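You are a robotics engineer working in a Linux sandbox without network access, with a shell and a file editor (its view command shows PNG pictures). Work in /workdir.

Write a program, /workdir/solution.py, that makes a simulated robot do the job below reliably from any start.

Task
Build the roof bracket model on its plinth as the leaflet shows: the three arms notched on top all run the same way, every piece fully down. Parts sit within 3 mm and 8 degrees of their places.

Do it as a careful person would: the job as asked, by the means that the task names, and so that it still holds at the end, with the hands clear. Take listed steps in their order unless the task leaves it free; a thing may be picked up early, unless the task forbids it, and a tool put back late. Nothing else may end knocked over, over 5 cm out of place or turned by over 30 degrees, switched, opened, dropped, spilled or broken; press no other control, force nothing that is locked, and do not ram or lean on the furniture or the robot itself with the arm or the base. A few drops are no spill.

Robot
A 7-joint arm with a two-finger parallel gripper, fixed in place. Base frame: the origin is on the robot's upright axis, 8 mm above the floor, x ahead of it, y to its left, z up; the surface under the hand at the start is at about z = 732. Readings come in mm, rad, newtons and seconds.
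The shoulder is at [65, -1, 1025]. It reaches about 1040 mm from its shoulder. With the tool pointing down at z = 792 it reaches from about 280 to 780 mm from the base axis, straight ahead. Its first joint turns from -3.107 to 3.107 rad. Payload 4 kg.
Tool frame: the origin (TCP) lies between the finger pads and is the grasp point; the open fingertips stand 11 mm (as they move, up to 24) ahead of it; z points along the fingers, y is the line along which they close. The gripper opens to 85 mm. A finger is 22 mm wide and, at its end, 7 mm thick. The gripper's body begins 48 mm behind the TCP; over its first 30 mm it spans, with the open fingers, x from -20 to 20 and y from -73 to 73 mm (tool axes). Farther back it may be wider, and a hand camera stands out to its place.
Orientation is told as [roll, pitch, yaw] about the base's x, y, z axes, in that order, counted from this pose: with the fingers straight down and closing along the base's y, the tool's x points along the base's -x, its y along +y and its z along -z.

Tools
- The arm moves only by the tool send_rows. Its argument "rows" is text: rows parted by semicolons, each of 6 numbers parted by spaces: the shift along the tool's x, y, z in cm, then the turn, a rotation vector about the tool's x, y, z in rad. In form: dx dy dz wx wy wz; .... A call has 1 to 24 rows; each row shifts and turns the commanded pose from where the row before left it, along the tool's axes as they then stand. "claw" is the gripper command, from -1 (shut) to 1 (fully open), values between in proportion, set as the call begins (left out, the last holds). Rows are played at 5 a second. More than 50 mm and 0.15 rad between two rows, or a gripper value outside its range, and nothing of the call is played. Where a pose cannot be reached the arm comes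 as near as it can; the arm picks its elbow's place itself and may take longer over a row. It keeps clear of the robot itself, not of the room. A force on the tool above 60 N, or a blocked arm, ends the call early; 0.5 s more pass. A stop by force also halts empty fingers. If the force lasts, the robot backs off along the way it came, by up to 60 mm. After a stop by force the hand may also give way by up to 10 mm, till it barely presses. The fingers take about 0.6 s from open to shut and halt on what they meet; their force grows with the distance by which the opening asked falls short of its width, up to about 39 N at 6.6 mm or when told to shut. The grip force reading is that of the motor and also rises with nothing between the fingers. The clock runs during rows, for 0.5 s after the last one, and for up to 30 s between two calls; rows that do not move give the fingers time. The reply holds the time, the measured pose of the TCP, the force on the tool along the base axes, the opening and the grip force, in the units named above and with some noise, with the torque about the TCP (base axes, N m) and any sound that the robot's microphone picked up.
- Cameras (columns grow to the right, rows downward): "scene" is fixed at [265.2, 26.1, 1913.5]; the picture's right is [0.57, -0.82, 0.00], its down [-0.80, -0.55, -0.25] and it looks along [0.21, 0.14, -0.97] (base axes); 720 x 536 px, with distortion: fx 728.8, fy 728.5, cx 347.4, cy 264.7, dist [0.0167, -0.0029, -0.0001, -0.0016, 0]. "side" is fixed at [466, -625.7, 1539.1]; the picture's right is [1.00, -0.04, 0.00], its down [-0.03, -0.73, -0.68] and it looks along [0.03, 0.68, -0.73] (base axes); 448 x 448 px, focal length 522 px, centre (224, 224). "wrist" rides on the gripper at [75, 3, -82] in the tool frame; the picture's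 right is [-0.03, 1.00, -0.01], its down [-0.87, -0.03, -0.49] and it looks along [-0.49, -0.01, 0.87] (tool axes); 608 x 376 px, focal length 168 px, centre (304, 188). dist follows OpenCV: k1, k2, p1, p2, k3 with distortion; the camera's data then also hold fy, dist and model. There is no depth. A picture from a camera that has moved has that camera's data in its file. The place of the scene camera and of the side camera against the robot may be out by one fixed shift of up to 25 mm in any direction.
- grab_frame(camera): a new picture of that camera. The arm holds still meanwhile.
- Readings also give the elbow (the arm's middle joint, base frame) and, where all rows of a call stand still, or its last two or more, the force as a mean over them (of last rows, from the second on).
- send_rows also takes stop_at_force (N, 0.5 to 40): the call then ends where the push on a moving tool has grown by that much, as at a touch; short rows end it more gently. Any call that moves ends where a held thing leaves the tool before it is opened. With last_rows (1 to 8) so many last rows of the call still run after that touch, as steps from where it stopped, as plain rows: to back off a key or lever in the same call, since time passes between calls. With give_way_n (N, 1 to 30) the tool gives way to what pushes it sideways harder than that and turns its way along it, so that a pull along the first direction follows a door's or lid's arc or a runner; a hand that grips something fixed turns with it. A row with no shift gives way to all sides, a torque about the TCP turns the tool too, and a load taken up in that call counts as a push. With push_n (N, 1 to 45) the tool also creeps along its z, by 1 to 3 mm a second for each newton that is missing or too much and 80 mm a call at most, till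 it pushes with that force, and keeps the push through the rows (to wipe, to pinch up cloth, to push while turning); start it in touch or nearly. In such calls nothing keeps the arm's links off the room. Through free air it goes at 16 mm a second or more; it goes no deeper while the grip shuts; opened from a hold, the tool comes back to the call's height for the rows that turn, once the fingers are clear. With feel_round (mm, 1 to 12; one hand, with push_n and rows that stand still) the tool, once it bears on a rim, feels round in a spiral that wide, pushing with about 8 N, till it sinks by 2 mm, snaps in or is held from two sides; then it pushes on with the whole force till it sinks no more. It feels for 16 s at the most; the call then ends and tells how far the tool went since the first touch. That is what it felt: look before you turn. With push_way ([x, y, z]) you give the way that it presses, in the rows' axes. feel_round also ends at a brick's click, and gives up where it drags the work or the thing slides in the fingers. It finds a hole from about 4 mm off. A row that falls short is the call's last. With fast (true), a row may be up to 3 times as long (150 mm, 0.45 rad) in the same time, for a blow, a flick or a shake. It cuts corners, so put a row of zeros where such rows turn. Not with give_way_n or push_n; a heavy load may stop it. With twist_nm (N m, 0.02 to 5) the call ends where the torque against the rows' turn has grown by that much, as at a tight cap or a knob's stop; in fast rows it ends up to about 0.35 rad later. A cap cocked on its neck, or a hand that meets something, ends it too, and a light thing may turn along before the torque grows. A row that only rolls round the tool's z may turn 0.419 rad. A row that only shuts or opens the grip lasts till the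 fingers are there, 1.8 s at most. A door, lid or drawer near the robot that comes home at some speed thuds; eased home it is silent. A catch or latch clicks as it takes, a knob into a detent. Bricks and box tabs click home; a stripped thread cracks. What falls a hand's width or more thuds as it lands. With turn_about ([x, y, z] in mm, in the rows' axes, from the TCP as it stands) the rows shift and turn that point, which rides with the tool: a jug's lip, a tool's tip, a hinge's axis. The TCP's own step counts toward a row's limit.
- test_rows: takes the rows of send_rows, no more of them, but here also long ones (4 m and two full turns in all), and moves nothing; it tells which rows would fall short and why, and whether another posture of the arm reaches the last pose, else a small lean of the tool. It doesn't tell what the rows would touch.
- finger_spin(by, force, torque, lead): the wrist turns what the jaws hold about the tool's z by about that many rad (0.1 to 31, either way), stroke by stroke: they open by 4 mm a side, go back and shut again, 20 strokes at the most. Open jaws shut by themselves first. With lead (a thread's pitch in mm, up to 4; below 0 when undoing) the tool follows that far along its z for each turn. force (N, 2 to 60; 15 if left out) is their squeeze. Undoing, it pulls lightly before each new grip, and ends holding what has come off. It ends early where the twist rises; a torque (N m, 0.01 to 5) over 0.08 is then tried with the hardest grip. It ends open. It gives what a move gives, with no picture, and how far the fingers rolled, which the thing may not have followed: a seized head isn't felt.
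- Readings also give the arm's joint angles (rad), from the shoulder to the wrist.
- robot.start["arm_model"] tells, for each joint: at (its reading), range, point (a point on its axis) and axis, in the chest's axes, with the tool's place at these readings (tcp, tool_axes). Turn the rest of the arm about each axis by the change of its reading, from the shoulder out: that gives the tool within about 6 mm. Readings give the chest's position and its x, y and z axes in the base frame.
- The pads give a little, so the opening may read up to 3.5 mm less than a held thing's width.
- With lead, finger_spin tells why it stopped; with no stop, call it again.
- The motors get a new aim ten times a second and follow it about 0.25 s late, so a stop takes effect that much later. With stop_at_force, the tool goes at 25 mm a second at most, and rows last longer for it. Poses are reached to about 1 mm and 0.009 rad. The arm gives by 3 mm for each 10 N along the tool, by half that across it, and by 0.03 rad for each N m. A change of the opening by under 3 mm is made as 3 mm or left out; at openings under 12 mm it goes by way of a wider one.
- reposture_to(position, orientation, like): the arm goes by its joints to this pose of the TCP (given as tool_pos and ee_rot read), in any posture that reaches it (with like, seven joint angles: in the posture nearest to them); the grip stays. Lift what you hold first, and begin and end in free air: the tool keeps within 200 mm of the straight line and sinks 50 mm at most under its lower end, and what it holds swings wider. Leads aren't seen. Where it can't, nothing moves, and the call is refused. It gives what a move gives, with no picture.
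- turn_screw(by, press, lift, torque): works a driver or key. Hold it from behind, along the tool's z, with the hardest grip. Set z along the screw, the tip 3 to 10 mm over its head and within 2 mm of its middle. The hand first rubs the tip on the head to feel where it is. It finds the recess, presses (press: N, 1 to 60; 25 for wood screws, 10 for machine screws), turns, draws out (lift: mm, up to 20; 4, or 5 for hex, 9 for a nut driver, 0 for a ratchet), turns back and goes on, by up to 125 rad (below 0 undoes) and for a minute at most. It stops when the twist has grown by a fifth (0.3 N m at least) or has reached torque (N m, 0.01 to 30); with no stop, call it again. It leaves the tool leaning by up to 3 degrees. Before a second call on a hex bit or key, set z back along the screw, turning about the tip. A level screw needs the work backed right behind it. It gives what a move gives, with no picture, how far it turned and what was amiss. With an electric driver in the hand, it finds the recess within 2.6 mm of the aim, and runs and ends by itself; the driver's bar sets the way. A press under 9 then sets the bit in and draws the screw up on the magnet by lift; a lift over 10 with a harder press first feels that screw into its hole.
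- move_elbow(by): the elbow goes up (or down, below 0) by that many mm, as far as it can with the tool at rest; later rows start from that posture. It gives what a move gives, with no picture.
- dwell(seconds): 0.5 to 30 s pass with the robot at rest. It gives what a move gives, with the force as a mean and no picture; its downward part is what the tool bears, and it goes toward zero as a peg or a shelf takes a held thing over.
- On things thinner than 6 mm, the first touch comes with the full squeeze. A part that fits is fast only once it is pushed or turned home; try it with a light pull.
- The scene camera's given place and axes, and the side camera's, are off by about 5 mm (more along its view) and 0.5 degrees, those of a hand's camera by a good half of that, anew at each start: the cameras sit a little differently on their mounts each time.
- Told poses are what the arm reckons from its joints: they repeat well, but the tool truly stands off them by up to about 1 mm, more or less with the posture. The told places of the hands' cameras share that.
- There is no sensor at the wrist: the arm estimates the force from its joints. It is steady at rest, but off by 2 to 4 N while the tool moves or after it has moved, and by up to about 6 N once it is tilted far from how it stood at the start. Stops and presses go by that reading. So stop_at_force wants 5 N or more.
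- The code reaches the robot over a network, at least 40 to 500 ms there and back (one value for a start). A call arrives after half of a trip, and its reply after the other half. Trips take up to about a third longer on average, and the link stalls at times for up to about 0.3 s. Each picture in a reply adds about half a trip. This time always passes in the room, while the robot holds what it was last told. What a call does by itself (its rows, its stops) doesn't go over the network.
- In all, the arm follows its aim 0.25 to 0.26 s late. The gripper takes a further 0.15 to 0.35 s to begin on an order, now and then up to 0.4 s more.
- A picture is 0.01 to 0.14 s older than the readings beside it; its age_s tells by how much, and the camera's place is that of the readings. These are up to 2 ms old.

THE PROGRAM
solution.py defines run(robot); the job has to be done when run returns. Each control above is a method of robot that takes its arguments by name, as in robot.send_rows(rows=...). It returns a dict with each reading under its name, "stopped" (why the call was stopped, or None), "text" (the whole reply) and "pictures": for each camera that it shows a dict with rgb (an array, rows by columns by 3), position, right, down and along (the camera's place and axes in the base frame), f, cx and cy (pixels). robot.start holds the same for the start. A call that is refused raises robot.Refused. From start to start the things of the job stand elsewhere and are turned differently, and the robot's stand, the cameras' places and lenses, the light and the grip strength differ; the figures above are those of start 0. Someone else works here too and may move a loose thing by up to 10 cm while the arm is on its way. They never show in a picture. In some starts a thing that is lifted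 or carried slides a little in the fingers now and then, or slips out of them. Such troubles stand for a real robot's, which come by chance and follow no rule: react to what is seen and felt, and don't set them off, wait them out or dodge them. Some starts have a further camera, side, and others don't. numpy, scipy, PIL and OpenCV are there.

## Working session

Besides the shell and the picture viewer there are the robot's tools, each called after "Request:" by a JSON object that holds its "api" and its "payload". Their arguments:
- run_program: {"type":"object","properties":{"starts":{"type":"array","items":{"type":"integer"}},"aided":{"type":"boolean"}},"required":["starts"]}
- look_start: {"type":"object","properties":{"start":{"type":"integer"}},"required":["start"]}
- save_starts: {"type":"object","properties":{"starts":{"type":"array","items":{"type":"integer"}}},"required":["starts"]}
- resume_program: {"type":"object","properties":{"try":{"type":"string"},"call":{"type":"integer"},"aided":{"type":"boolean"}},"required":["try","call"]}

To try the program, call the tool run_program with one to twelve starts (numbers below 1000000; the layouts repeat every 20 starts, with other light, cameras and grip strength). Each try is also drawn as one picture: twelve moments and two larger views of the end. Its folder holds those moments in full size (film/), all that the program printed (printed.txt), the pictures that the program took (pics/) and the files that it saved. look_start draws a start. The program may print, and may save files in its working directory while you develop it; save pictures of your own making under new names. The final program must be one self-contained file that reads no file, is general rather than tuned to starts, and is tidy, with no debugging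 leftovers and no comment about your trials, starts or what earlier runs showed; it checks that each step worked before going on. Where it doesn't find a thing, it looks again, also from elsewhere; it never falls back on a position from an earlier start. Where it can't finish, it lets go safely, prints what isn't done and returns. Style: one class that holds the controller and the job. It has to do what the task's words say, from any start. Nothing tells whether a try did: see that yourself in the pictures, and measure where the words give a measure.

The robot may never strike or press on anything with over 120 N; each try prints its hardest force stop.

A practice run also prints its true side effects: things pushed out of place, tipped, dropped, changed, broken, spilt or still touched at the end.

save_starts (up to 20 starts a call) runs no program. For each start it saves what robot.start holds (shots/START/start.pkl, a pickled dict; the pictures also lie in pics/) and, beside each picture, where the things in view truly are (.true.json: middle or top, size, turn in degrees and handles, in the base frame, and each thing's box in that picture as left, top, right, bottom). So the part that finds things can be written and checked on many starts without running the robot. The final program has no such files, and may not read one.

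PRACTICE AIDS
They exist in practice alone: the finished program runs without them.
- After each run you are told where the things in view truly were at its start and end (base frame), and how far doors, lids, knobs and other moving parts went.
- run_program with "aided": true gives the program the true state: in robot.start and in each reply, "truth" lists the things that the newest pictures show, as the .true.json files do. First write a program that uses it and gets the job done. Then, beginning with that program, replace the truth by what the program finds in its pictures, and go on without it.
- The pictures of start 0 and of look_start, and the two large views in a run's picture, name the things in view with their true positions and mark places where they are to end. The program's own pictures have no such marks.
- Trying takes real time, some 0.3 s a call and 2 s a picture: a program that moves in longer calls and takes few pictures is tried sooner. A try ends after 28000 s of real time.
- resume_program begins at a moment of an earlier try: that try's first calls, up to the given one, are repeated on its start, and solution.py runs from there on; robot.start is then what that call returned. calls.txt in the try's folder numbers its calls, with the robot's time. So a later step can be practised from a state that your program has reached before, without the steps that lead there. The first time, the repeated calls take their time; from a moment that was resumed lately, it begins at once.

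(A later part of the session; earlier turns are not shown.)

```bash
cd /workdir && sed -n 1,640p p2.py
```

```text
# ---------------------------------------------------------------- the job

class Builder:
    """Holds the arm's controller, what is known of the table, and the building steps."""

    TOOL_ZERO = np.diag([-1.0, 1, -1, 1])
    TOOL_DOWN = np.diag([1.0, -1, -1, 1])
    WRIST_REACH = (258.0, 716.0)
    SURVEY_HEIGHT = 300.0
    SWEEPS = ((530, 1), (600, -1), (430, 1))
    CLOSE_RANGE = 235.0
    ROLL_OVER = 1.02
    FEEL_SHIFTS = ((0, 0), (0.8, 0), (-0.8, 0), (0.4, 0.8), (-0.4, -0.8), (1.6, 0), (-1.6, 0),
                   (-0.7, 0.8), (0.7, -0.8))

    def __init__(self, robot):
        self.robot = robot
        start = robot.start
        model = start["arm_model"]
        joints = np.array(model["point"] + [model["tcp"]]) + start["chest position"]
        self.shoulder = np.r_[joints[0, :2], joints[1, 2]]
        self.links = norm(np.diff(joints[[1, 3, 5, 7]], axis=0), axis=1)
        self.held = None
        self.note(start)
        self.aim, self.lags = self.tool, []
        self.mount = self.half_view = None
        self.camera_fix = np.eye(4)
        self.table, self.scale, self.tones = TABLE_GUESS, 1.0, Record(table=1.0, stone=1.0)
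        self.plinth = self.leaflet = self.work_area = None
        self.loose, self.places, self.hints = [], [], []
        self.shaken, self.misses, self.fallen, self.top_step = False, 0, "", 0
        self.random = np.random.default_rng(0)

    def shape(self, kind):
        return shape_of(kind, round(self.scale, 4))

    def middle(self, piece):
        return apply(piece.pose, self.shape(piece.kind).middle)

    def model(self):
        """The plinth and the pieces that stand on it."""
        return [piece for piece in [self.plinth] + [place.piece for place in self.places] if piece]

    def waiting(self):
        return [place for place in self.places if not place.piece]

    def next_places(self):
        waiting = self.waiting()
        return [place for place in waiting if place.step == waiting[0].step]

    def whim(self):
        """A random cost that varies the choices once attempts have failed."""
        return self.random.uniform(0, np.clip(self.misses - 1, 0, 4))

    def forget(self, piece):
        self.loose = [other for other in self.loose if other is not piece]

    def lose(self, kind, spot):
        """Notes that a piece fell near a spot and may now lie in any way."""
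        self.fallen = kind
        self.hints.append(spot)

    # ------------------------------------------------------------ moving

    def note(self, reply):
        self.tool = pose(reply["tool_pos"], Rotation.from_euler("xyz", reply["ee_rot"]).as_rotvec())
        self.tool = self.aim = self.tool @ self.TOOL_ZERO
        self.width, self.joints = reply["grip_width"], np.array(reply["joint angles"])
        self.push = reply["wrist_force"][2]
        if self.held and (self.width < self.held.width - 4 or "left the tool" in reply["text"]):
            kind, self.held = self.held.kind, None
            self.lose(kind, np.r_[self.tool[:2, 3], self.table])
            raise RuntimeError(f"the {kind} slipped out of the fingers")

    def move(self, *goals, step=45.0, rest=0, **options):
        """Moves straight through the poses. False if the robot stopped on the way."""
        rows, now = [], self.aim
        for goal in goals:
            change = offset(now, goal)
            count = int(max(norm(change[:3]) / step, norm(change[3:]) / 0.14)) + 1
            for _ in range(count):
                rows.append(np.r_[change[:3] @ now[:3, :3] / 10, change[3:] @ now[:3, :3]] / count)
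                now = moved(now, change[:3] / count, change[3:] / count)
        rows += [np.zeros(6)] * rest
        lags, self.lags = self.lags if step <= 6 else [], []
        for first in range(0, len(rows), 24):
            text = ";".join(" ".join(f"{x:.5f}" for x in row) for row in rows[first:first + 24])
            reply = self.robot.send_rows(rows=text, **options)
            self.note(reply)
            if reply["stopped"]:
                return False
            if "out of reach" in reply["text"]:
                raise RuntimeError("the arm fell short of a pose")
        self.aim, self.lags = now, lags + [offset(self.tool, now)]
        return True

    def creep(self, goal, force=7, longest_step=6):
        """Moves gently to a pose, making up for the arm's mean error in its last short moves."""
        lag = np.sum(self.lags + [np.zeros(6)], axis=0) / (len(self.lags) + 0.25)
        goal = moved(goal, np.clip(lag[:3], -4, 4), lag[5] * UP)
        step = np.clip(norm(offset(self.aim, goal)[:3]) / 5, 1, longest_step)
        return self.move(goal, step=step, stop_at_force=force)

    def settle(self, goal, lever=0):
        """Comes down to a pose, anew from another side while the joints' friction leaves it off.

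        The error counts as it is at a lever's length to either side of the TCP.
        """
        for attempt, tolerance in enumerate((0.35, 0.4, 0.45, 0.55)):
            if not self.creep(goal):
                return False
            error = offset(goal, self.tool)
            if norm(error[:2]) + lever * abs(error[5]) < tolerance + lever / 200:
                return True
            self.creep(moved(goal, 2 * UP if lever else 4 * UP + 2 * heading(2.4 * attempt)))
        return self.creep(goal)

    def set_opening(self, width):
        self.move(self.aim, claw=float(np.clip(2 * width / FULL_OPEN - 1, -1, 1)))

    def posture(self, tool):
        """Joint angles, elbow and wrist for a pose with the elbow up; None near a limit."""
        upper, fore, hand = self.links
        wrist = apply(tool, (0, 0, -hand))
        line = wrist - self.shoulder
        if not self.WRIST_REACH[0] - 3 < norm(line) < self.WRIST_REACH[1] + 3:
            return None
        bearing = np.arctan2(line[1], line[0])
        bend = np.arccos((line @ line - upper ** 2 - fore ** 2) / (2 * upper * fore))
        lean = np.arccos(line[2] / norm(line)) - np.arctan2(fore * np.sin(bend),
                                                            upper + fore * np.cos(bend))
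        rest = pose(turn=(0, -lean - bend, 0)) @ spin(-bearing) @ tool
        twist, nod = np.arctan2(rest[1, 2], rest[0, 2]), tilt_of(rest)
        roll = wrap(PI - np.arctan2(rest[2, 1], -rest[2, 0]))
        if abs(twist) > 1.5 or not 0.12 < nod < 1.95 or abs(roll) > 2.7:
            return None
        elbow = self.shoulder + upper * (np.sin(lean) * heading(bearing) + np.cos(lean) * UP)
        return Record(joints=[bearing, lean, 0.0, bend, -twist, nod, roll], elbow=elbow,
                      wrist=wrist, strain=(roll / 2.7) ** 4 + twist ** 2 / 3 + ramp(bend, 2.1, 2.4))

    def to_polar(self, tool):
        """Bearing, radius, height, roll and two leans of a pose, as seen from the shoulder."""
        line = tool[:3, 3] - self.shoulder
        bearing = np.arctan2(line[1], line[0])
        local = spin(-bearing) @ tool @ self.TOOL_DOWN
        axis = np.cross(UP, local[:3, 2])
        lean = axis * tilt_of(local) / max(norm(axis), 1e-9)
        roll = yaw_of(pose(turn=-lean) @ local)
        return np.array([bearing, norm(line[:2]), tool[2, 3], roll, lean[0], lean[1]])

    def from_polar(self, bearing, radius, height, roll, *lean):
        spot = np.r_[self.shoulder[:2], height] + radius * heading(bearing)
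        return (pose(spot, bearing * UP) @ pose(turn=(*lean, 0) if lean else (0, 0, 0))
                @ spin(roll) @ self.TOOL_DOWN)

    def into_reach(self, tool):
        """The pose, drawn in or pushed out level so that the wrist can be there."""
        line = apply(tool, (0, 0, -self.links[2])) - self.shoulder
        limits = np.sqrt(np.maximum(np.square(self.WRIST_REACH) - line[2] ** 2, 240 ** 2))
        level = norm(line[:2])
        return moved(tool, np.r_[line[:2], 0] * (np.clip(level, *limits) / level - 1))

    def obstacles(self, pieces):
        """Points on the given pieces and on the leaflet."""
        clouds = [apply(piece.pose, self.shape(piece.kind).skin) for piece in pieces]
        if self.leaflet is not None:
            shares = list(product(np.linspace(-0.03, 1.03, 36), np.linspace(0, 1.04, 26)))
            clouds.append(apply(self.leaflet, sheet_points(shares)))
        return np.vstack(clouds + [np.zeros((1, 3))])

    def planned(self, step):
        """The pieces of the model up to a step, as the leaflet has them."""
        return [Record(kind=place.kind, pose=self.plinth.pose @ place.pose, place=place)
                for place in self.places if place.step <= step]

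    def surroundings(self, but=None):
        """What to keep clear of; a missing piece may lie anywhere on the model."""
        pieces = [piece for piece in self.model() + self.loose if piece is not but]
        return self.obstacles(pieces + (self.planned(self.top_step + 2) if self.unseen() else []))

    def clearance(self, tool, width, points, held=None):
        """Room between the arm and the points or the table; below 0 if it can't be there."""
        arm = self.posture(tool)
        if arm is None:
            return -1.0
        forearm = arm.elbow - arm.wrist
        high = points[points[:, 2] > arm.wrist[2] - 100] - arm.wrist
        nearest = np.clip(high @ forearm / (forearm @ forearm), 0, 1)[:, None] * forearm
        room = norm(high - nearest, axis=1).min(initial=200) - 55
        bodies = [(tool, hand_shape(round(width)), hand_boxes(width, margin=5))]
        if held:
            shape = self.shape(held.kind)
            bodies.append((tool @ held.grip, shape, [(shape.low, shape.high)]))
        for frame, shape, boxes in bodies:
            local = apply(inv(frame), points)
            local = local[(abs(local[:, 0]) < 165) & (abs(local[:, 1]) < 110)]
            room = min(room, lowest(shape, frame) - self.table,
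                       *(box_distance(local, low, high) for low, high in boxes))
        return room

    def way_through(self, stops, height):
        """Poses round the base through four stops, rising to a height between the middle two."""
        corners = [self.to_polar(stops[i]) for i in (0, 1, 1, 2, 2, 3)]
        for corner in corners[2:4]:
            corner[2] = max(corner[2], height)
        for a, b in zip(corners, corners[1:]):
            change = b - a
            length = norm(change[:3] * (max(a[1], b[1]), 1, 1))
            turn = abs(change[0] + change[3]) + norm(change[4:])
            count = int(np.ceil(max(length / 30, turn / 0.13)))
            for i in range(count):
                yield self.into_reach(self.from_polar(*(a + change * (i + 1) / count)))

    def route(self, start, goal, width, held, points):
        """The lowest way that keeps clear of the points, if need be out from under the model.

        It may be as tight as its ends are only where it is nearly straight over them.
        """
        ends = [(end, max(1, self.clearance(self.into_reach(end), width, points, held)))
                for end in (start, goal)]
        centre, best, most = self.plinth.pose if self.plinth else start, None, 0
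        for reaches in sorted(product((0, 70, 140), repeat=2), key=sum):
            outs = [moved(end, reach * heading(np.arctan2(*offset(centre, end)[1::-1])))
                    for end, reach in zip((start, goal), reaches)]
            for height in np.arange(min(start[2, 3], goal[2, 3]), self.table + 450, 30):
                way, ease = [], 1
                for tool in self.way_through([start, *outs, goal], height):
                    way.append(tool)
                    wanted = min(15, *(room + 0.3 * norm(offset(end, tool) * (1, 1, 0, 99, 99, 99))
                                       for end, room in ends))
                    ease = min(ease, self.clearance(tool, width, points, held) / wanted)
                    if ease <= most:
                        break
                else:
                    best, most = way[:-1] + [goal], ease
                    if ease > 0.85:
                        return best
        return best

    def travel(self, goal):
        """Takes the hand to a pose by a clear way, if need be first up from where it is."""
        hand, points = (self.width, self.held), self.surroundings()
        legs = [self.route(self.aim, goal, *hand, points)]
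        if not all(legs):
            above = self.into_reach(moved(self.aim, max(0, self.table + 300 - self.aim[2, 3]) * UP))
            legs = [self.route(self.aim, above, *hand, self.obstacles(self.model() + self.loose)),
                    self.route(above, goal, *hand, points)]
        if not all(legs):
            raise RuntimeError("there is no clear way for the hand")
        if not self.move(*sum(legs, []), rest=1):
            raise RuntimeError("the hand was stopped on its way")
        if abs(self.joints[2]) > 0.55 and not self.held:
            self.raise_elbow()
            self.move(goal, rest=1)

    def raise_elbow(self):
        try:
            self.note(self.robot.move_elbow(by=150))
        except self.robot.Refused:
            pass

    # ------------------------------------------------------------ looking

    def look(self):
        picture = self.robot.grab_frame(camera="wrist")["pictures"]["wrist"]
        axes = Rotation.from_matrix(np.c_[picture["right"], picture["down"], picture["along"]])
        told = pose(picture["position"], axes.as_rotvec())
        if self.mount is None:
            self.mount, self.half_view = inv(self.tool) @ told, picture["cy"] / picture["f"]
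        return Record(rgb=picture["rgb"], contrast=contrast_of(picture["rgb"]), focal=picture["f"],
                      centre=np.array([picture["cx"], picture["cy"]]) - 0.5, told=told,
                      camera=told @ self.camera_fix, tool=told @ inv(self.mount), width=self.width)

    def blockers(self, view, but=None):
        """The solids of the model and of the held piece, which may hide edges."""
        pairs = [(piece.kind, piece.pose) for piece in self.model() if piece is not but]
        if self.held and self.held is not but:
            pairs.append((self.held.kind, view.tool @ self.held.grip))
        return [(self.shape(kind).faces, where) for kind, where in pairs]

    def sweep(self, radius, side):
        """Pictures from high up along an arc over the work, taken as they are asked for."""
        scene = self.robot.start["pictures"]["scene"]
        drop = (self.table - scene["position"][2]) / scene["along"][2]
        line = scene["position"] + drop * scene["along"] - self.shoulder
        bearings = np.arctan2(line[1], line[0]) + np.linspace(-1.05, 1.05, 8)
        if self.to_polar(self.aim)[0] > bearings.mean():
            bearings = bearings[::-1]
        height = self.table + self.SURVEY_HEIGHT
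        if self.plinth is None:
            unwind = np.clip(self.joints[6], -1.6, 1.6) - self.joints[6]
            self.move(moved(self.aim, max(0, height - self.aim[2, 3]) * UP, unwind * UP))
        self.set_opening(14)
        for bearing in bearings:
            self.travel(self.from_polar(bearing, radius, height, side * PI / 2))
< truncated lines 298-385 >
...slopes,
                                      np.cross(slopes, apply(inv(view.camera), edges.spots)),
                                      edges.miss, edges.weight])
            rows = np.vstack(rows)
            drift = np.r_[np.zeros(5), offset(np.eye(4), self.camera_fix)]
            step = robust_step(rows[:, :11], rows[:, 11], rows[:, 12], spread, drift, reach)
            self.plinth.pose = moved(self.plinth.pose, step[:3], step[3] * UP)
            self.scale *= 1 + step[4]
            self.camera_fix = self.camera_fix @ pose(step[5:8], step[8:])
            for view in views:
                view.camera = view.told @ self.camera_fix
        self.table = self.plinth.pose[2, 3]

    def outline_guesses(self, view, evidence, kind, spot, turns):
        """The likeliest poses that cover a spot, for a piece that lies turned in one of these ways."""
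        shape, guesses = self.shape(kind), []
        for turn in turns:
            period = symmetry(kind) if norm(turn) in (0, PI) else 2 * PI
            count = int(period / min(0.27, 8 / shape.radius)) + 1
            poses = [resting_pose(shape, turn, period * i / count, spot) for i in range(count)]
            matches = match_outline(view, evidence, shape, poses, 10 + shape.radius / 2)
            covers = np.array([match.cover for match in matches])
            peaks = (covers >= np.roll(covers, 1)) & (covers >= np.roll(covers, -1))
            peaks |= kind == "column" and not any(turn)
            for match in [matches[i] for i in np.argsort(-covers) if peaks[i]][:9]:
                near = apply(inv(match.pose), [spot + 10 * UP])
                if match.fill > 0.2 and box_distance(near, shape.low, shape.high) < 25:
                    guesses.append(Record(**vars(match), kind=kind, tipped=any(turn)))
        most = max([guess.cover for guess in guesses], default=0)
        return [guess for guess in guesses if guess.cover > (0.8 if guess.tipped else 0.6) * most]

    def recognise(self, view, colours, hidden, colour, spot, fallen):
        """The piece of that colour that best explains the picture near a spot, or None.

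        An overturned beam looks like its partner, so only one that fell may be overturned.
        """
        evidence = (np.maximum(2 * colours[colour], 0.7 * colours[:STONE].max(0)) - 1) * ~hidden
        sights, pieces = [(view, self.blockers(view))], []
        distance = norm(spot - view.camera[:3, 3])
        for kind in dict.fromkeys(place.kind for place in self.waiting()):
            turns = resting_turns(kind)[:None if distance < self.CLOSE_RANGE else 1]
            if "beam" in kind and kind != fallen:
                turns = [] if "beam" in fallen else turns[:2]
            if COLOUR[kind] != colour:
                continue
            for guess in self.outline_guesses(view, evidence, kind, spot, turns):
                fit = fit_pose(sights, self.shape(kind), guess.pose,
                               (5, 5, 0.3, 0.002, 0.002, 0.3), (3, 2, 1.5, 1.5))
                if fit.support > 0.55:
                    pieces.append(Record(**vars(guess) | vars(fit), view=view, range=distance))
        most = max([piece.cover for piece in pieces], default=1)
        return max(pieces, default=None,
                   key=lambda piece: piece.support + 0.5 * piece.cover / most - 0.04 * piece.tipped)

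    def upright(self, piece):
        return tilt_of(piece.pose) < 0.1 and piece.pose[2, 3] < self.table + 4

    def measure_again(self, view, colours, hidden, piece):
        """A loose piece as a closer picture shows it, or None."""
        spot = np.r_[self.middle(piece)[:2], self.table]
        fit = fit_pose([(view, self.blockers(view))], self.shape(piece.kind), piece.pose,
                       (3, 3, 0.3, 0.002, 0.002, 0.1))
        same = Record(**vars(fit), kind=piece.kind, view=view,
                      range=min(piece.range, norm(spot - view.camera[:3, 3])))
        if piece.range:
            fallen = self.fallen if piece.kind == self.fallen else ""
            fresh = self.recognise(view, colours, hidden, COLOUR[piece.kind], spot, fallen)
            if fresh and fresh.support > same.support + 0.03:
                return fresh
        return same if same.support > 0.55 else None

    def lower_or_upper(self, view, piece):
        """An upright arm's kind, told by whether the picture shows a notch in its top."""
        scores = {place.kind: fit_pose([(view, self.blockers(view))], self.shape(place.kind),
                                       piece.pose, (1, 1, 0.1, 1e-3, 1e-3, 0.01), (1.5, 1.5)).score
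                  for place in self.waiting() if family(place.kind) == family(piece.kind)}
        return max(scores, key=lambda kind: scores[kind] + 3 * (kind == piece.kind),
                   default=piece.kind)

    def showing(self, view, colours, hidden, piece):
        """The share of a piece that is in view, and the share of that which has its colour."""
        shape = self.shape(piece.kind)
        pixels = project(view, apply(piece.pose, shape.middle + 0.9 * (shape.skin - shape.middle)))
        share = sample((~hidden).astype(np.float32), pixels[None]).mean()
        region = silhouette(view, shape.solids, piece.pose) & ~hidden
        return share, colours[COLOUR[piece.kind]][region].sum() / max(region.sum(), 1)

    def update_table(self, view):
        """Brings the list of loose pieces up to date with a picture."""
        colours, hidden = colour_maps(view, self.tones), hand_mask(view)
        for piece in self.model()[1:]:
            if self.showing(view, colours, hidden, piece)[0] > 0:
                hidden |= silhouette(view, self.shape(piece.kind).solids, piece.pose, 2)
        for shares in DRAWINGS:
            corners = sheet_points(shares + box((-0.1, 0.1), (-0.12, 0.17), [0])[:, :2])
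            if apply(inv(view.camera) @ self.leaflet, corners)[:, 2].min() > 10:
                hidden |= silhouette(view, [corners], self.leaflet)
        explained = hidden.copy()

        def keep(piece):
            if piece.view is view and is_bar(piece.kind) and self.upright(piece):
                piece.kind = self.lower_or_upper(view, piece)
            self.loose.append(piece)
            explained[silhouette(view, self.shape(piece.kind).solids, piece.pose, 3)] = True

        known, self.loose = self.loose, []
        for piece in known:
            share, coloured = self.showing(view, colours, hidden, piece)
            spot = np.r_[self.middle(piece)[:2], self.table]
            line = spot - view.camera[:3, 3]
            if share < 0.02:
                self.loose.append(piece)
            elif share < 0.5 or norm(line[:2]) > -1.3 * line[2]:
                keep(piece)
            elif coloured > 0.35:
                if norm(line) < max(self.CLOSE_RANGE, 0.9 * piece.range):
                    fresh = self.measure_again(view, colours, hidden, piece)
                    if fresh and (share > 0.85 or family(fresh.kind) == family(piece.kind)):
                        piece = fresh
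                keep(piece)
        plain = colours[STONE:].max(0) > 0
        for colour in (RED, GREEN, BLUE, ORANGE):
            tried, tinted = [], surrounded(colours[colour] > 0.9, plain, 0.12)
            while spots := [spot for spot in self.patches(view, tinted & ~explained, 300, 22000)
                            if all(norm(spot - other) > 3 for other in tried)]:
                tried.append(spots[0])
                piece = self.recognise(view, colours * ~explained, hidden, colour, spots[0],
                                       self.fallen)
                if piece:
                    share, coloured = self.showing(view, colours, hidden, piece)
                    alone = all(norm(self.middle(piece) - self.middle(other)) > 18
                                for other in self.loose)
                    if share > 0.8 and coloured > 0.5 and alone:
                        keep(piece)
            clear = surrounded(tinted & ~explained, plain * ~hidden, 0.5)
            self.hints[:0] = self.patches(view, clear, 450, 12000)

    def evidence_for(self, view, kind, but=None):
        """How well each pixel agrees with a piece of a kind being there, from -1 to 1."""
        colours, hand = colour_maps(view, self.tones), hand_mask(view)
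        evidence = (2 * colours[COLOUR[kind]] - 1) * ~hand
        for piece in self.model()[1:] + self.loose:
            if piece is not but and self.showing(view, colours, hand, piece)[0] > 0:
                region = silhouette(view, self.shape(piece.kind).solids, piece.pose, 1)
                top = 0.1 if COLOUR[piece.kind] == COLOUR[kind] else 1
                evidence[region] = np.clip(evidence[region], -0.3, top)
        return evidence

    def find_fallen(self, kind, spot, views):
        """A piece that lies in any way near a spot, also on other things, or None."""
        shape, evidence = self.shape(kind), [self.evidence_for(view, kind) for view in views]
        fit = search_pose([(view, self.blockers(view)) for view in views], evidence, shape,
                          pose(spot - shape.middle), (70, 70, 35, PI, PI, PI))
        unexplained = max((image[silhouette(view, shape.solids, fit.pose)] > 0.5).sum()
                          / (silhouette(view, shape.solids, fit.pose).sum() + 1)
                          for view, image in zip(views, evidence))
        if fit.support > 0.58 and fit.seen > 40 and unexplained > 0.3:
            return Record(**vars(fit), kind=kind, view=None, range=0)
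        return None

    def look_at(self, spot, distance=170.0, unlike=()):
        """Takes a picture of a spot from a clear pose, turned away from the given poses."""
        points, options = self.surroundings(), []
        bearing, _, _, roll_now, _, _ = self.to_polar(moved(self.aim, spot - self.aim[:3, 3]))
        for extra, lean, roll in product((0, 50, 110), (0, -0.3, -0.55, 0.3),
                                         np.linspace(-2.4, 2.4, 9)):
            tool = self.from_polar(bearing, 0, 0, roll, 0, lean)
            sight = apply(tool @ self.mount, (0, -0.15 * (distance + extra), distance + extra))
            tool = moved(tool, spot - sight)
            alike = sum(max(0, 1.2 - norm(offset(tool, other)[3:])) for other in unlike)
            cost = extra / 25 + 4 * abs(lean) + abs(roll - roll_now) / 3 + 4 * alike
            if arm := self.posture(tool):
                options.append((cost + arm.strain + self.whim(), tool))
        for _, tool in sorted(options, key=lambda option: option[0]):
            if self.clearance(tool, self.width, points, self.held) > 12:
                self.travel(tool)
                return self.look()
        raise RuntimeError("the camera can't get a view of a piece")

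    def look_round(self, spot, count, distance=170.0):
        views = []
        for _ in range(count):
            views.append(self.look_at(spot, distance, [view.tool for view in views]))
        return views

    def survey(self):
        """Finds the plinth, the leaflet and the pieces, and calibrates the hand camera."""
        views = []
        for radius, side in self.SWEEPS:
            views += self.sweep(radius, side)
            self.measure_table_colour(views[3])
            found = self.find_plinth(views, (0.9, 0.95, 1.0, 1.05, 1.1))
            if found:
                self.plinth, self.scale = Record(kind="plinth", pose=found.pose), found.scale
                self.measure_stone_colour(found.view)
                self.calibrate([found.view], (3, 2))
                self.calibrate(views, (9, 7, 5, 3, 2))
                self.leaflet = self.find_leaflet(views)
                if self.leaflet is not None:
                    break
        else:
            raise RuntimeError("the plinth and the leaflet were not both found")
        self.set_opening(FULL_OPEN)
        close, centre = [], self.plinth.pose[:3, 3]
        bearing, points = self.to_polar(self.plinth.pose @ self.TOOL_DOWN)[0], self.surroundings()
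        for roll, height, aside, *lean in ((2.3, 170, 60, 0, 0), (1.5, 115, 0, 0.3, 0),
                                           (0.8, 105, -40, 0, 0), (0, 115, 0, -0.3, 0),
                                           (-0.8, 105, 40, 0, 0), (-1.5, 115, 0, 0.3, 0),
                                           (-2.3, 170, -60, 0, 0)):
            tool = self.from_polar(bearing, 0, 0, roll, *lean)
            tool = self.into_reach(moved(tool, centre - apply(tool, (15, aside, height))))
            if self.clearance(tool, FULL_OPEN, points) > 25:
                self.travel(tool)
                close.append(self.look())
        self.calibrate(views + close, (9, 7, 5, 3, 2, 1.5, 1.5))
        self.plan_places()
        for view in views + close:
            self.update_table(view)
        corners = self.obstacles(self.model() + self.loose)
        corners = corners[corners[:, 2] < self.table + 10, :2]
        self.work_area = ConvexHull(corners).equations

    # ------------------------------------------------------------ picking

    def holds_on(self, piece, to_build):
        """Where the pads can take a piece: the axis they close along, its width there, the spot.

        Holds to build with keep the fingers off the slot or crossing that takes the piece.
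        A tipped arm is held by its upper edge, so that it can be rolled out of the fingers.
        """
        if piece.kind == "column":
            return [(axis, 44, (0, 0, 30)) for axis in (0, 1)]
        if piece.kind == "cap":
            return [(0, 54, (0, -5, 16)), (0, 54, (0, 5, 16)), (1, 54, (-5, 0, 16)), (1, 54, (5, 0, 16))]
        if piece.kind == "block":
            height = 14 if tilt_of(piece.pose) < 2.4 else 8
            ends = [] if to_build else [(0, 32, (0, y, height - 1)) for y in (-5, 5)]
            return [(1, 32, (0, 0, height))] + ends
        if to_build:
            out = 34 if family(piece.kind) == "beam" else 26
            return [(1, 20, (x, 0, 23)) for x in (-out, out)]
        spots = [x for x in (-26, 26, -55, 55, -90, 90) if abs(x) < HALF_LENGTH[family(piece.kind)] - 30]
        if tilt_of(piece.pose) < 0.8:
            return [(1, 20, (x, 0, z)) for x in spots for z in (16, 23)]
        edge = 9.5 * np.sign(piece.pose[2, 1])
        return [(2, 28, (x, edge, 14)) for x in spots] + [(1, 20, (x, 0, -1)) for x in spots]

    def grips(self, piece, to_build):
        """Ways to grip a piece where it lies, easiest first."""
        pitches = np.arange(-3, 4) * 0.14 if to_build else np.arange(-10, 11) * PI / 28
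        rolls = (0,) if to_build else np.arange(-4, 5) * 0.1
        options = []
        for (axis, width, spot), way in product(self.holds_on(piece, to_build), (-1, 1)):
            closing, width = way * piece.pose[:3, axis], width * self.scale
            if piece.kind == "column" and tilt_of(piece.pose) > 0.8:
                closing = way * heading(np.arctan2(piece.pose[0, 2], -piece.pose[1, 2]))
```

```bash
cd /workdir && sed -n 640,1000p p2.py
```

```text
                closing = way * heading(np.arctan2(piece.pose[0, 2], -piece.pose[1, 2]))
            if abs(closing[2]) > 0.6:
                continue
            across = heading(np.arctan2(closing[0], -closing[1]))
            above = pose(apply(piece.pose, np.array(spot) * self.scale))
            above[:3, :3] = np.c_[across, closing, np.cross(across, closing)]
            for pitch, roll in product(pitches, rolls):
                depth = 8 - 8 * min(abs(pitch), 0.5) - (width / 2 + 10) * abs(roll)
                tool = (above @ pose(turn=(0, pitch, 0)) @ pose(turn=(roll, 0, 0))
                        @ pose((0, 0, depth - tip_ahead(width))))
                if arm := self.posture(tool):
                    grip = inv(tool) @ piece.pose
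                    cost = norm(spot[:2]) / 20 + 5 * abs(pitch) + 15 * abs(roll) + arm.strain
                    if to_build and is_bar(piece.kind):
                        cost += self.end_cost(piece.kind, grip)
                    if cost < np.inf:
                        options.append(Record(kind=piece.kind, tool=tool, width=width, grip=grip,
                                              cost=cost + self.whim()))
        return sorted(options, key=lambda option: option.cost)

    def end_cost(self, kind, grip):
        """How poorly the camera sees a held arm's end, the only mark along an upper arm."""
        high = self.shape(kind).high
        end = max(apply(grip, [high * (1, 0, 1), high * (-1, 0, 1)]), key=lambda spot: spot[0])
        _, down, along = apply(inv(self.mount), end)
        if "upper" in kind and -down > 0.94 * self.half_view * along:
            return np.inf
        return abs(end[0] - self.mount[0, 3] - 8) / 20

    def free_grips(self, grips, points):
        """Those of the grips that the hand has room for, each with the opening to come with."""
        for grip in grips:
            for spare in (18, 7):
                grip.opening = grip.width + spare
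                stages = [(grip.tool, grip.opening, None), (grip.tool, grip.width, None),
                          (grip.tool @ pose((0, 0, -30)), grip.opening, None),
                          (self.hover(grip), grip.opening, None),
                          (moved(grip.tool, 25 * UP), grip.width, None),
                          (self.lifted(grip.tool), grip.width, grip)]
                if all(self.clearance(self.into_reach(tool), width, points, held) > 2
                       for tool, width, held in stages):
                    yield grip
                    break

    def seat_for(self, grip, places, points):
        """The place and the pose on it that suit a piece so gripped best, or None."""
        options = []
        for place, turn in product(places, np.arange(0, 6, symmetry(grip.kind))):
            tool = self.plinth.pose @ place.pose @ spin(turn) @ inv(grip.grip)
            if all(self.clearance(moved(tool, rise * UP), grip.width + 8, points) > 0.5
                   for rise in (0, 45)):
                options.append((self.posture(tool).strain, place, turn))
        return min(options, key=lambda option: option[0])[1:] if options else None

    def building_grip(self, piece, places, around, on_model):
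        """A grip that takes an upright piece straight to one of the places, or None."""
        if tilt_of(piece.pose) > 0.2:
            return None
        return next((grip for grip in self.free_grips(self.grips(piece, True), around)
                     if self.seat_for(grip, places, on_model)), None)

    def hover(self, grip):
        return self.into_reach(grip.tool @ pose((-12, 0, -65)))

    def lifted(self, tool):
        return self.into_reach(moved(tool, 50 * UP))

    def rise(self):
        """Lifts the held piece straight up, slowly at first."""
        goal = self.lifted(self.aim)
        self.move(moved(self.aim, 15 * UP), step=4)
        self.move(goal, step=15, rest=1)

    def sight_from_above(self, piece, grip):
        """The piece and its pose as seen from over the grip, or None if it lies otherwise now."""
        self.set_opening(grip.opening)
        self.travel(self.hover(grip))
        view = self.look()
        self.update_table(view)
        for other, turn in product(self.loose, np.arange(0, 6, symmetry(piece.kind))):
            change = offset(piece.pose, other.pose @ spin(turn))
            if (other.view is view and other.kind == piece.kind
                    and norm(change[:3]) < 12 and norm(change[3:]) < 0.3):
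                return other, other.pose @ spin(turn)
        self.forget(piece)
        self.hints.append(self.middle(piece))
        return None

    def pick(self, piece, grip):
        """Grips a piece, checks the hold and lifts it. False if it did not lie as expected."""
        self.misses += 1
        sighting = self.sight_from_above(piece, grip)
        if sighting is None:
            return False
        piece, where = sighting
        tool = where @ inv(grip.grip)
        if self.clearance(tool, grip.opening, self.surroundings(but=piece)) < 0.5:
            return False
        self.forget(piece)
        self.hints.append(self.middle(piece))
        if (self.creep(tool @ pose((0, 0, -32)), 12, 12) and self.creep(tool @ pose((0, 0, -6)), 9)
                and self.still_there(piece) and self.creep(tool, 9)):
            self.set_opening(grip.width - 7)
            if abs(self.width - grip.width) < 4:
                hold = self.squared(piece.kind, inv(self.tool) @ where)
                self.held = Record(kind=piece.kind, width=self.width, grip=hold, anchor=hold,
                                   changes=[], support=0.75)
                self.rise()
                self.measure_held(self.look())
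                self.misses -= 1
                return True
            self.set_opening(grip.opening)
        self.move(tool @ pose((0, 0, -32)), self.hover(grip))
        self.update_table(self.look())
        return False

    def still_there(self, piece):
        view = self.look()
        fit = fit_pose([(view, self.blockers(view))], self.shape(piece.kind), piece.pose,
                       (1, 1, 0.5, 0.01, 0.01, 0.03))
        return fit.support > 0.45

    def squared(self, kind, grip):
        """A piece's pose in the tool frame once the pads have centred and squared it."""
        if kind != "column":
            axis = grip[:3, np.abs(grip[1, :3]).argmax()]
            grip = moved(grip, turn=np.cross(axis * np.sign(axis[1]), (0, 1, 0)))
        return moved(grip, (0, -apply(grip, 14 * self.scale * UP)[1], 0))

    def let_go(self, opening):
        """Opens the fingers and draws the hand back."""
        self.held = None
        self.set_opening(opening)
        self.move(self.into_reach(self.aim @ pose((0, 0, -25))), step=10)
        self.move(self.into_reach(moved(self.aim, 35 * UP)))

    def beyond_work(self, points):
        """How far the points reach beyond the area that the things of the job first took up."""
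        return (np.array(points)[:, :2] @ self.work_area[:, :2].T + self.work_area[:, 2]).max()

    def free_spots(self, near, taken):
        """Open spots of the table within easy reach and away from the model, nearest first."""
        spots = [np.r_[self.shoulder[:2], self.table] + radius * heading(bearing)
                 for radius in range(360, 661, 30) for bearing in np.arange(-PI, PI, 30 / radius)]
        spots = [spot for spot in spots if norm(spot - self.plinth.pose[:3, 3]) > 205
                 and self.beyond_work([spot]) < -25
                 and norm(taken[:, :2] - spot[:2], axis=1).min() > 55]
        return sorted(spots, key=lambda spot: norm(spot - near))

    def lies_for(self, kind, now):
        """The turns in which a piece so posed may be laid down, most upright first."""
        tilt = tilt_of(now)
        turns = [turn for turn in resting_turns(kind) if norm(turn) < tilt + 0.2]
        if is_bar(kind) and tilt > 0.8:
            turns.append((round(tilt / (PI / 2)) * PI / 2 - self.ROLL_OVER, 0, 0))
        return sorted(turns, key=norm)

    def drop_for(self, grip, turn):
        """How high over the table a piece so turned has to be let go, for the hand's sake."""
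        tool = resting_pose(self.shape(grip.kind), turn, 0, np.zeros(3)) @ inv(grip.grip)
        if tool[2, 2] > -0.4:
            return np.inf
        return max(0, 1 - lowest(hand_shape(round(grip.width + 4)), tool))

    def parking(self, grip, start, turn, points):
        """A tool pose that lays a piece so gripped down in the open, so turned, or None."""
        shape, low = self.shape(grip.kind), points[points[:, 2] < self.table + 40]
        twins = np.arange(0, 6, symmetry(grip.kind)) if any(turn) else [0]
        turns = [offset(np.eye(4), pose(turn=turn) @ spin(twin))[3:] for twin in twins]
        turns = [turn for turn in turns if self.drop_for(grip, turn) < 5]
        for turn, spot in product(turns, self.free_spots(start[:3, 3], low) if turns else []):
            options, drop = [], self.drop_for(grip, turn)
            for yaw in np.arange(0, 2 * PI, PI / 8):
                where = resting_pose(shape, turn, yaw, spot + drop * UP)
                tool = where @ inv(grip.grip)
                arm = self.posture(tool)
                if (arm and self.beyond_work(apply(where, shape.corners)) < 0
                        and box_distance(apply(inv(where), low), shape.low, shape.high) > 30):
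                    options.append((arm.strain + norm(offset(start, tool)[3:]) / 5, tool))
            for _, tool in sorted(options, key=lambda option: option[0])[:4]:
                ends = tool, self.into_reach(tool @ pose((0, 0, -40)))
                if (min(self.clearance(end, grip.width + 4, points) for end in ends) > 0.5
                        and self.route(self.lifted(start), self.lifted(tool), grip.width, grip,
                                       points)):
                    return tool
        return None

    def set_down(self):
        """Puts the held piece down on a free spot of the table, as upright as the grip allows."""
        held, points = self.held, self.surroundings()
        start = moved(self.aim, -50 * UP)
        for turn in self.lies_for(held.kind, self.tool @ held.grip):
            tool = self.parking(held, start, turn, points)
            if tool is not None:
                break
        else:
            raise RuntimeError(f"there is no free spot for the {held.kind}")
        self.travel(self.lifted(tool))
        if self.creep(moved(tool, 5 * UP), 8):
            self.creep(moved(tool, -8 * UP), 6, 1)
        piece = Record(kind=held.kind, pose=tool @ held.grip, range=np.inf, view=None)
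        self.hints.append(self.middle(piece))
        if turn in resting_turns(held.kind):
            self.loose.append(piece)
            self.let_go(held.width + 10)
        else:
            self.roll_over()
        self.update_table(self.look_at(self.middle(piece)))

    def roll_over(self):
        """Lets go of an arm that leans on an edge, so that it falls upright behind the fingers."""
        back = -self.tool[:3, 2] * (1, 1, 0)
        width, self.held = self.held.width, None
        self.set_opening(width + 3.5)
        self.creep(moved(self.aim, 28 * back + 3 * UP), 15, 2)
        self.let_go(width + 3.5)

    def shifting_grip(self, piece):
        """A grip with which a piece can be laid in the open, as upright as may be, or None."""
        points = self.surroundings(but=piece)
        grips = list(self.free_grips(self.grips(piece, False), points))
        for turn, grip in product(self.lies_for(piece.kind, piece.pose), grips):
            held = Record(kind=grip.kind, width=grip.width, grip=self.squared(grip.kind, grip.grip))
            if self.parking(held, grip.tool, turn, points) is not None:
                return grip
        return None

    def shift_piece(self, piece):
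        """Moves a piece that is tipped or far off into the open, or else one that hems it in."""
        shape = self.shape(piece.kind)

        def gap(other):
            skin = apply(inv(piece.pose) @ other.pose, self.shape(other.kind).skin)
            return box_distance(skin, shape.low, shape.high) - (other is piece)

        for other in sorted(self.loose, key=gap):
            if gap(other) < 28 and (grip := self.shifting_grip(other)):
                if self.pick(other, grip):
                    self.set_down()
                return
        self.forget(piece)
        self.hints.append(self.middle(piece))
        raise RuntimeError(f"the hand can't get at the {piece.kind}")

    # ------------------------------------------------------------ building

    def plan_places(self):
        """Lists the leaflet's steps, with each piece's pose on the plinth."""
        steps = [[("column", 0, 0, SEAT["plinth"])], [("cap", 0, 0, SEAT["plinth"] + SEAT["column"])]]
        level = SEAT["plinth"] + SEAT["column"] + SEAT["cap"]
        for tier in HALF_LENGTH:
            steps += [[("lower " + tier, 0, 0, level)], [("upper " + tier, PI / 2, 0, level)]]
            if tier in PEG_AT:
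                level += SEAT[tier]
                steps.append([("block", i * PI / 2, PEG_AT[tier], level) for i in range(4)])
                level += SEAT["block"]
        self.places = [Record(step=number, kind=kind, piece=None, play=0.033,
                              pose=spin(yaw) @ pose(self.scale * np.array([out, 0, height])))
                       for number, step in enumerate(steps) for kind, yaw, out, height in step]

    def bearers(self, place):
        """The pieces that carry and guide the piece at a place."""
        back = 2 if place.kind == "block" or "upper" in place.kind else 1
        return [other.piece for other in self.places
                if place.step - back <= other.step < place.step] or [self.plinth]

    def seat_pose(self, place, height=0):
        """Where a piece has to pass at a height, given how the pieces under it really sit.

        An upper arm first finds its partner's notch and then draws it into line with the slots.
        """
        nominal = self.plinth.pose @ place.pose
        under = [inv(nominal) @ piece.pose for piece in self.bearers(place)]
        if place.kind == "block":
            arm = max(under, key=lambda each: abs(each[0, 0]))
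            peg = apply(arm, (np.sign(arm[0, 0]) * norm(place.pose[:2, 3]), 0, 28))
            shift, yaw = peg[:2], wrap(yaw_of(arm), PI)
        elif len(under) < 4:
            shift, yaw = apply(under[0], 30 * UP)[:2], wrap(yaw_of(under[0]), PI / 2)
            play = 0.04 if place.kind == "cap" else 0.008
            yaw -= np.clip(yaw, -play, play)
        else:
            spots = np.array([apply(each, 18 * UP) for each in under[:4]])
            spots = spots[np.argsort(spots[:, 0])]
            shift = np.array([spots[1:3, 0].mean(), spots[[0, 3], 1].mean()])
            yaw = np.arctan2(*(spots[3] - spots[0])[1::-1])
        if "upper" in place.kind:
            notch = apply(under[-1], 20 * UP)
            share = 0.5 if "short" in place.kind else 0.1 + 0.8 * ramp(height / self.scale, 10, 15)
            shift = np.array([notch[0], share * notch[1] + (1 - share) * shift[1]])
        return nominal @ pose(np.r_[shift, height], yaw * UP)

    def measure_bearers(self, place, views):
        for piece in self.bearers(place):
            sights = [(view, self.blockers(view, but=piece)) for view in views]
            fit = fit_pose(sights, self.shape(piece.kind), piece.pose,
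                           (1, 1, 0.3 if piece.kind == "block" else 1, 1e-4, 1e-4, 0.03),
                           (3, 2, 1.5, 1.5))
            if fit.support > 0.45:
                piece.pose = fit.pose
            elif fit.seen > 40:
                raise RuntimeError(f"the {piece.kind} is not where it was")

    def measure_held(self, view):
        """Measures how the piece sits in the fingers. False if it has slid since last seen.

        The edges along the pads count little, since the light shifts them as a slide would.
        """
        held, shape = self.held, self.shape(self.held.kind)
        evidence = self.evidence_for(view, held.kind)
        view = Record(**vars(view) | dict(camera=inv(view.tool) @ view.camera, tool=pose()))
        sights, twist = [(view, [])], 0.05 if held.kind == "column" else 0.005
        area = abs(evidence[silhouette(view, shape.solids, held.grip)]).sum() + 1

        def merit(fit):
            return fit.support + evidence[silhouette(view, shape.solids, fit.pose)].sum() / area

        starts = [offset(held.anchor, held.grip)[0]] if held.changes else [0, -2.5, 2.5]
        fit = max((fit_pose(sights, shape, moved(held.anchor, (ahead, 0, 0)),
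                            (1.5, 0.5, 1.5, 0.003, 0.015, twist), (4, 3, 2, 2), (1, 0.1, 1))
                   for ahead in starts),
                  key=lambda fit: merit(fit) - 0.02 * largest_shift(shape, held.grip, fit.pose))
        if fit.support < held.support - 0.1:
            far = search_pose(sights, [evidence], shape, held.anchor,
                              (25, 0.6, 25, 0.006, 0.6, 2 * twist))
            if merit(far) > merit(fit) + 0.3:
                fit, held.anchor, held.changes = far, far.pose, []
        if fit.support < 0.3:
            raise RuntimeError(f"the {held.kind} sits askew in the fingers")
        steady = largest_shift(shape, held.grip, fit.pose) < 2 + shape.radius / 100
        held.changes = (held.changes if steady else []) + [offset(held.anchor, fit.pose)]
        held.grip = moved(held.anchor, *np.median(held.changes, axis=0).reshape(2, 3))
        held.support = fit.support
        return steady

    def look_past(self, place, above):
        """Pictures of a place from either side of the held piece, taken as they are asked for."""
        ahead, points = self.held.grip[0, 3], self.surroundings()
        shifts = [(ahead - 60, 32, 0), (ahead - 25, -32, 0)] if is_bar(place.kind) else [
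            (-62, 0, 0), (-35, 0, 0)]
        tools = [self.into_reach(moved(above, above[:3, :3] @ shift * (1, 1, 0))) for shift in shifts]
        tools = [tool for tool in tools if self.clearance(tool, self.width, points, self.held) > 6]
        for tool in tools or [above]:
            self.travel(tool)
            yield self.look()

    def line_up(self, places):
        """Brings the held piece to just above a place. Gives the place and the piece's turn."""
        kind = self.held.kind
        for _ in range(5):
            choice = self.seat_for(self.held, places, self.surroundings())
            if choice is None:
                break
            place, turn = choice
            high, views = self.depth(kind) + (36 if "upper" in kind else 25), []
            for view in self.look_past(place, self.tool_over(place, turn, high)):
                views.append(view)
                if not self.measure_held(view):
                    break
            else:
                self.measure_bearers(place, views)
```

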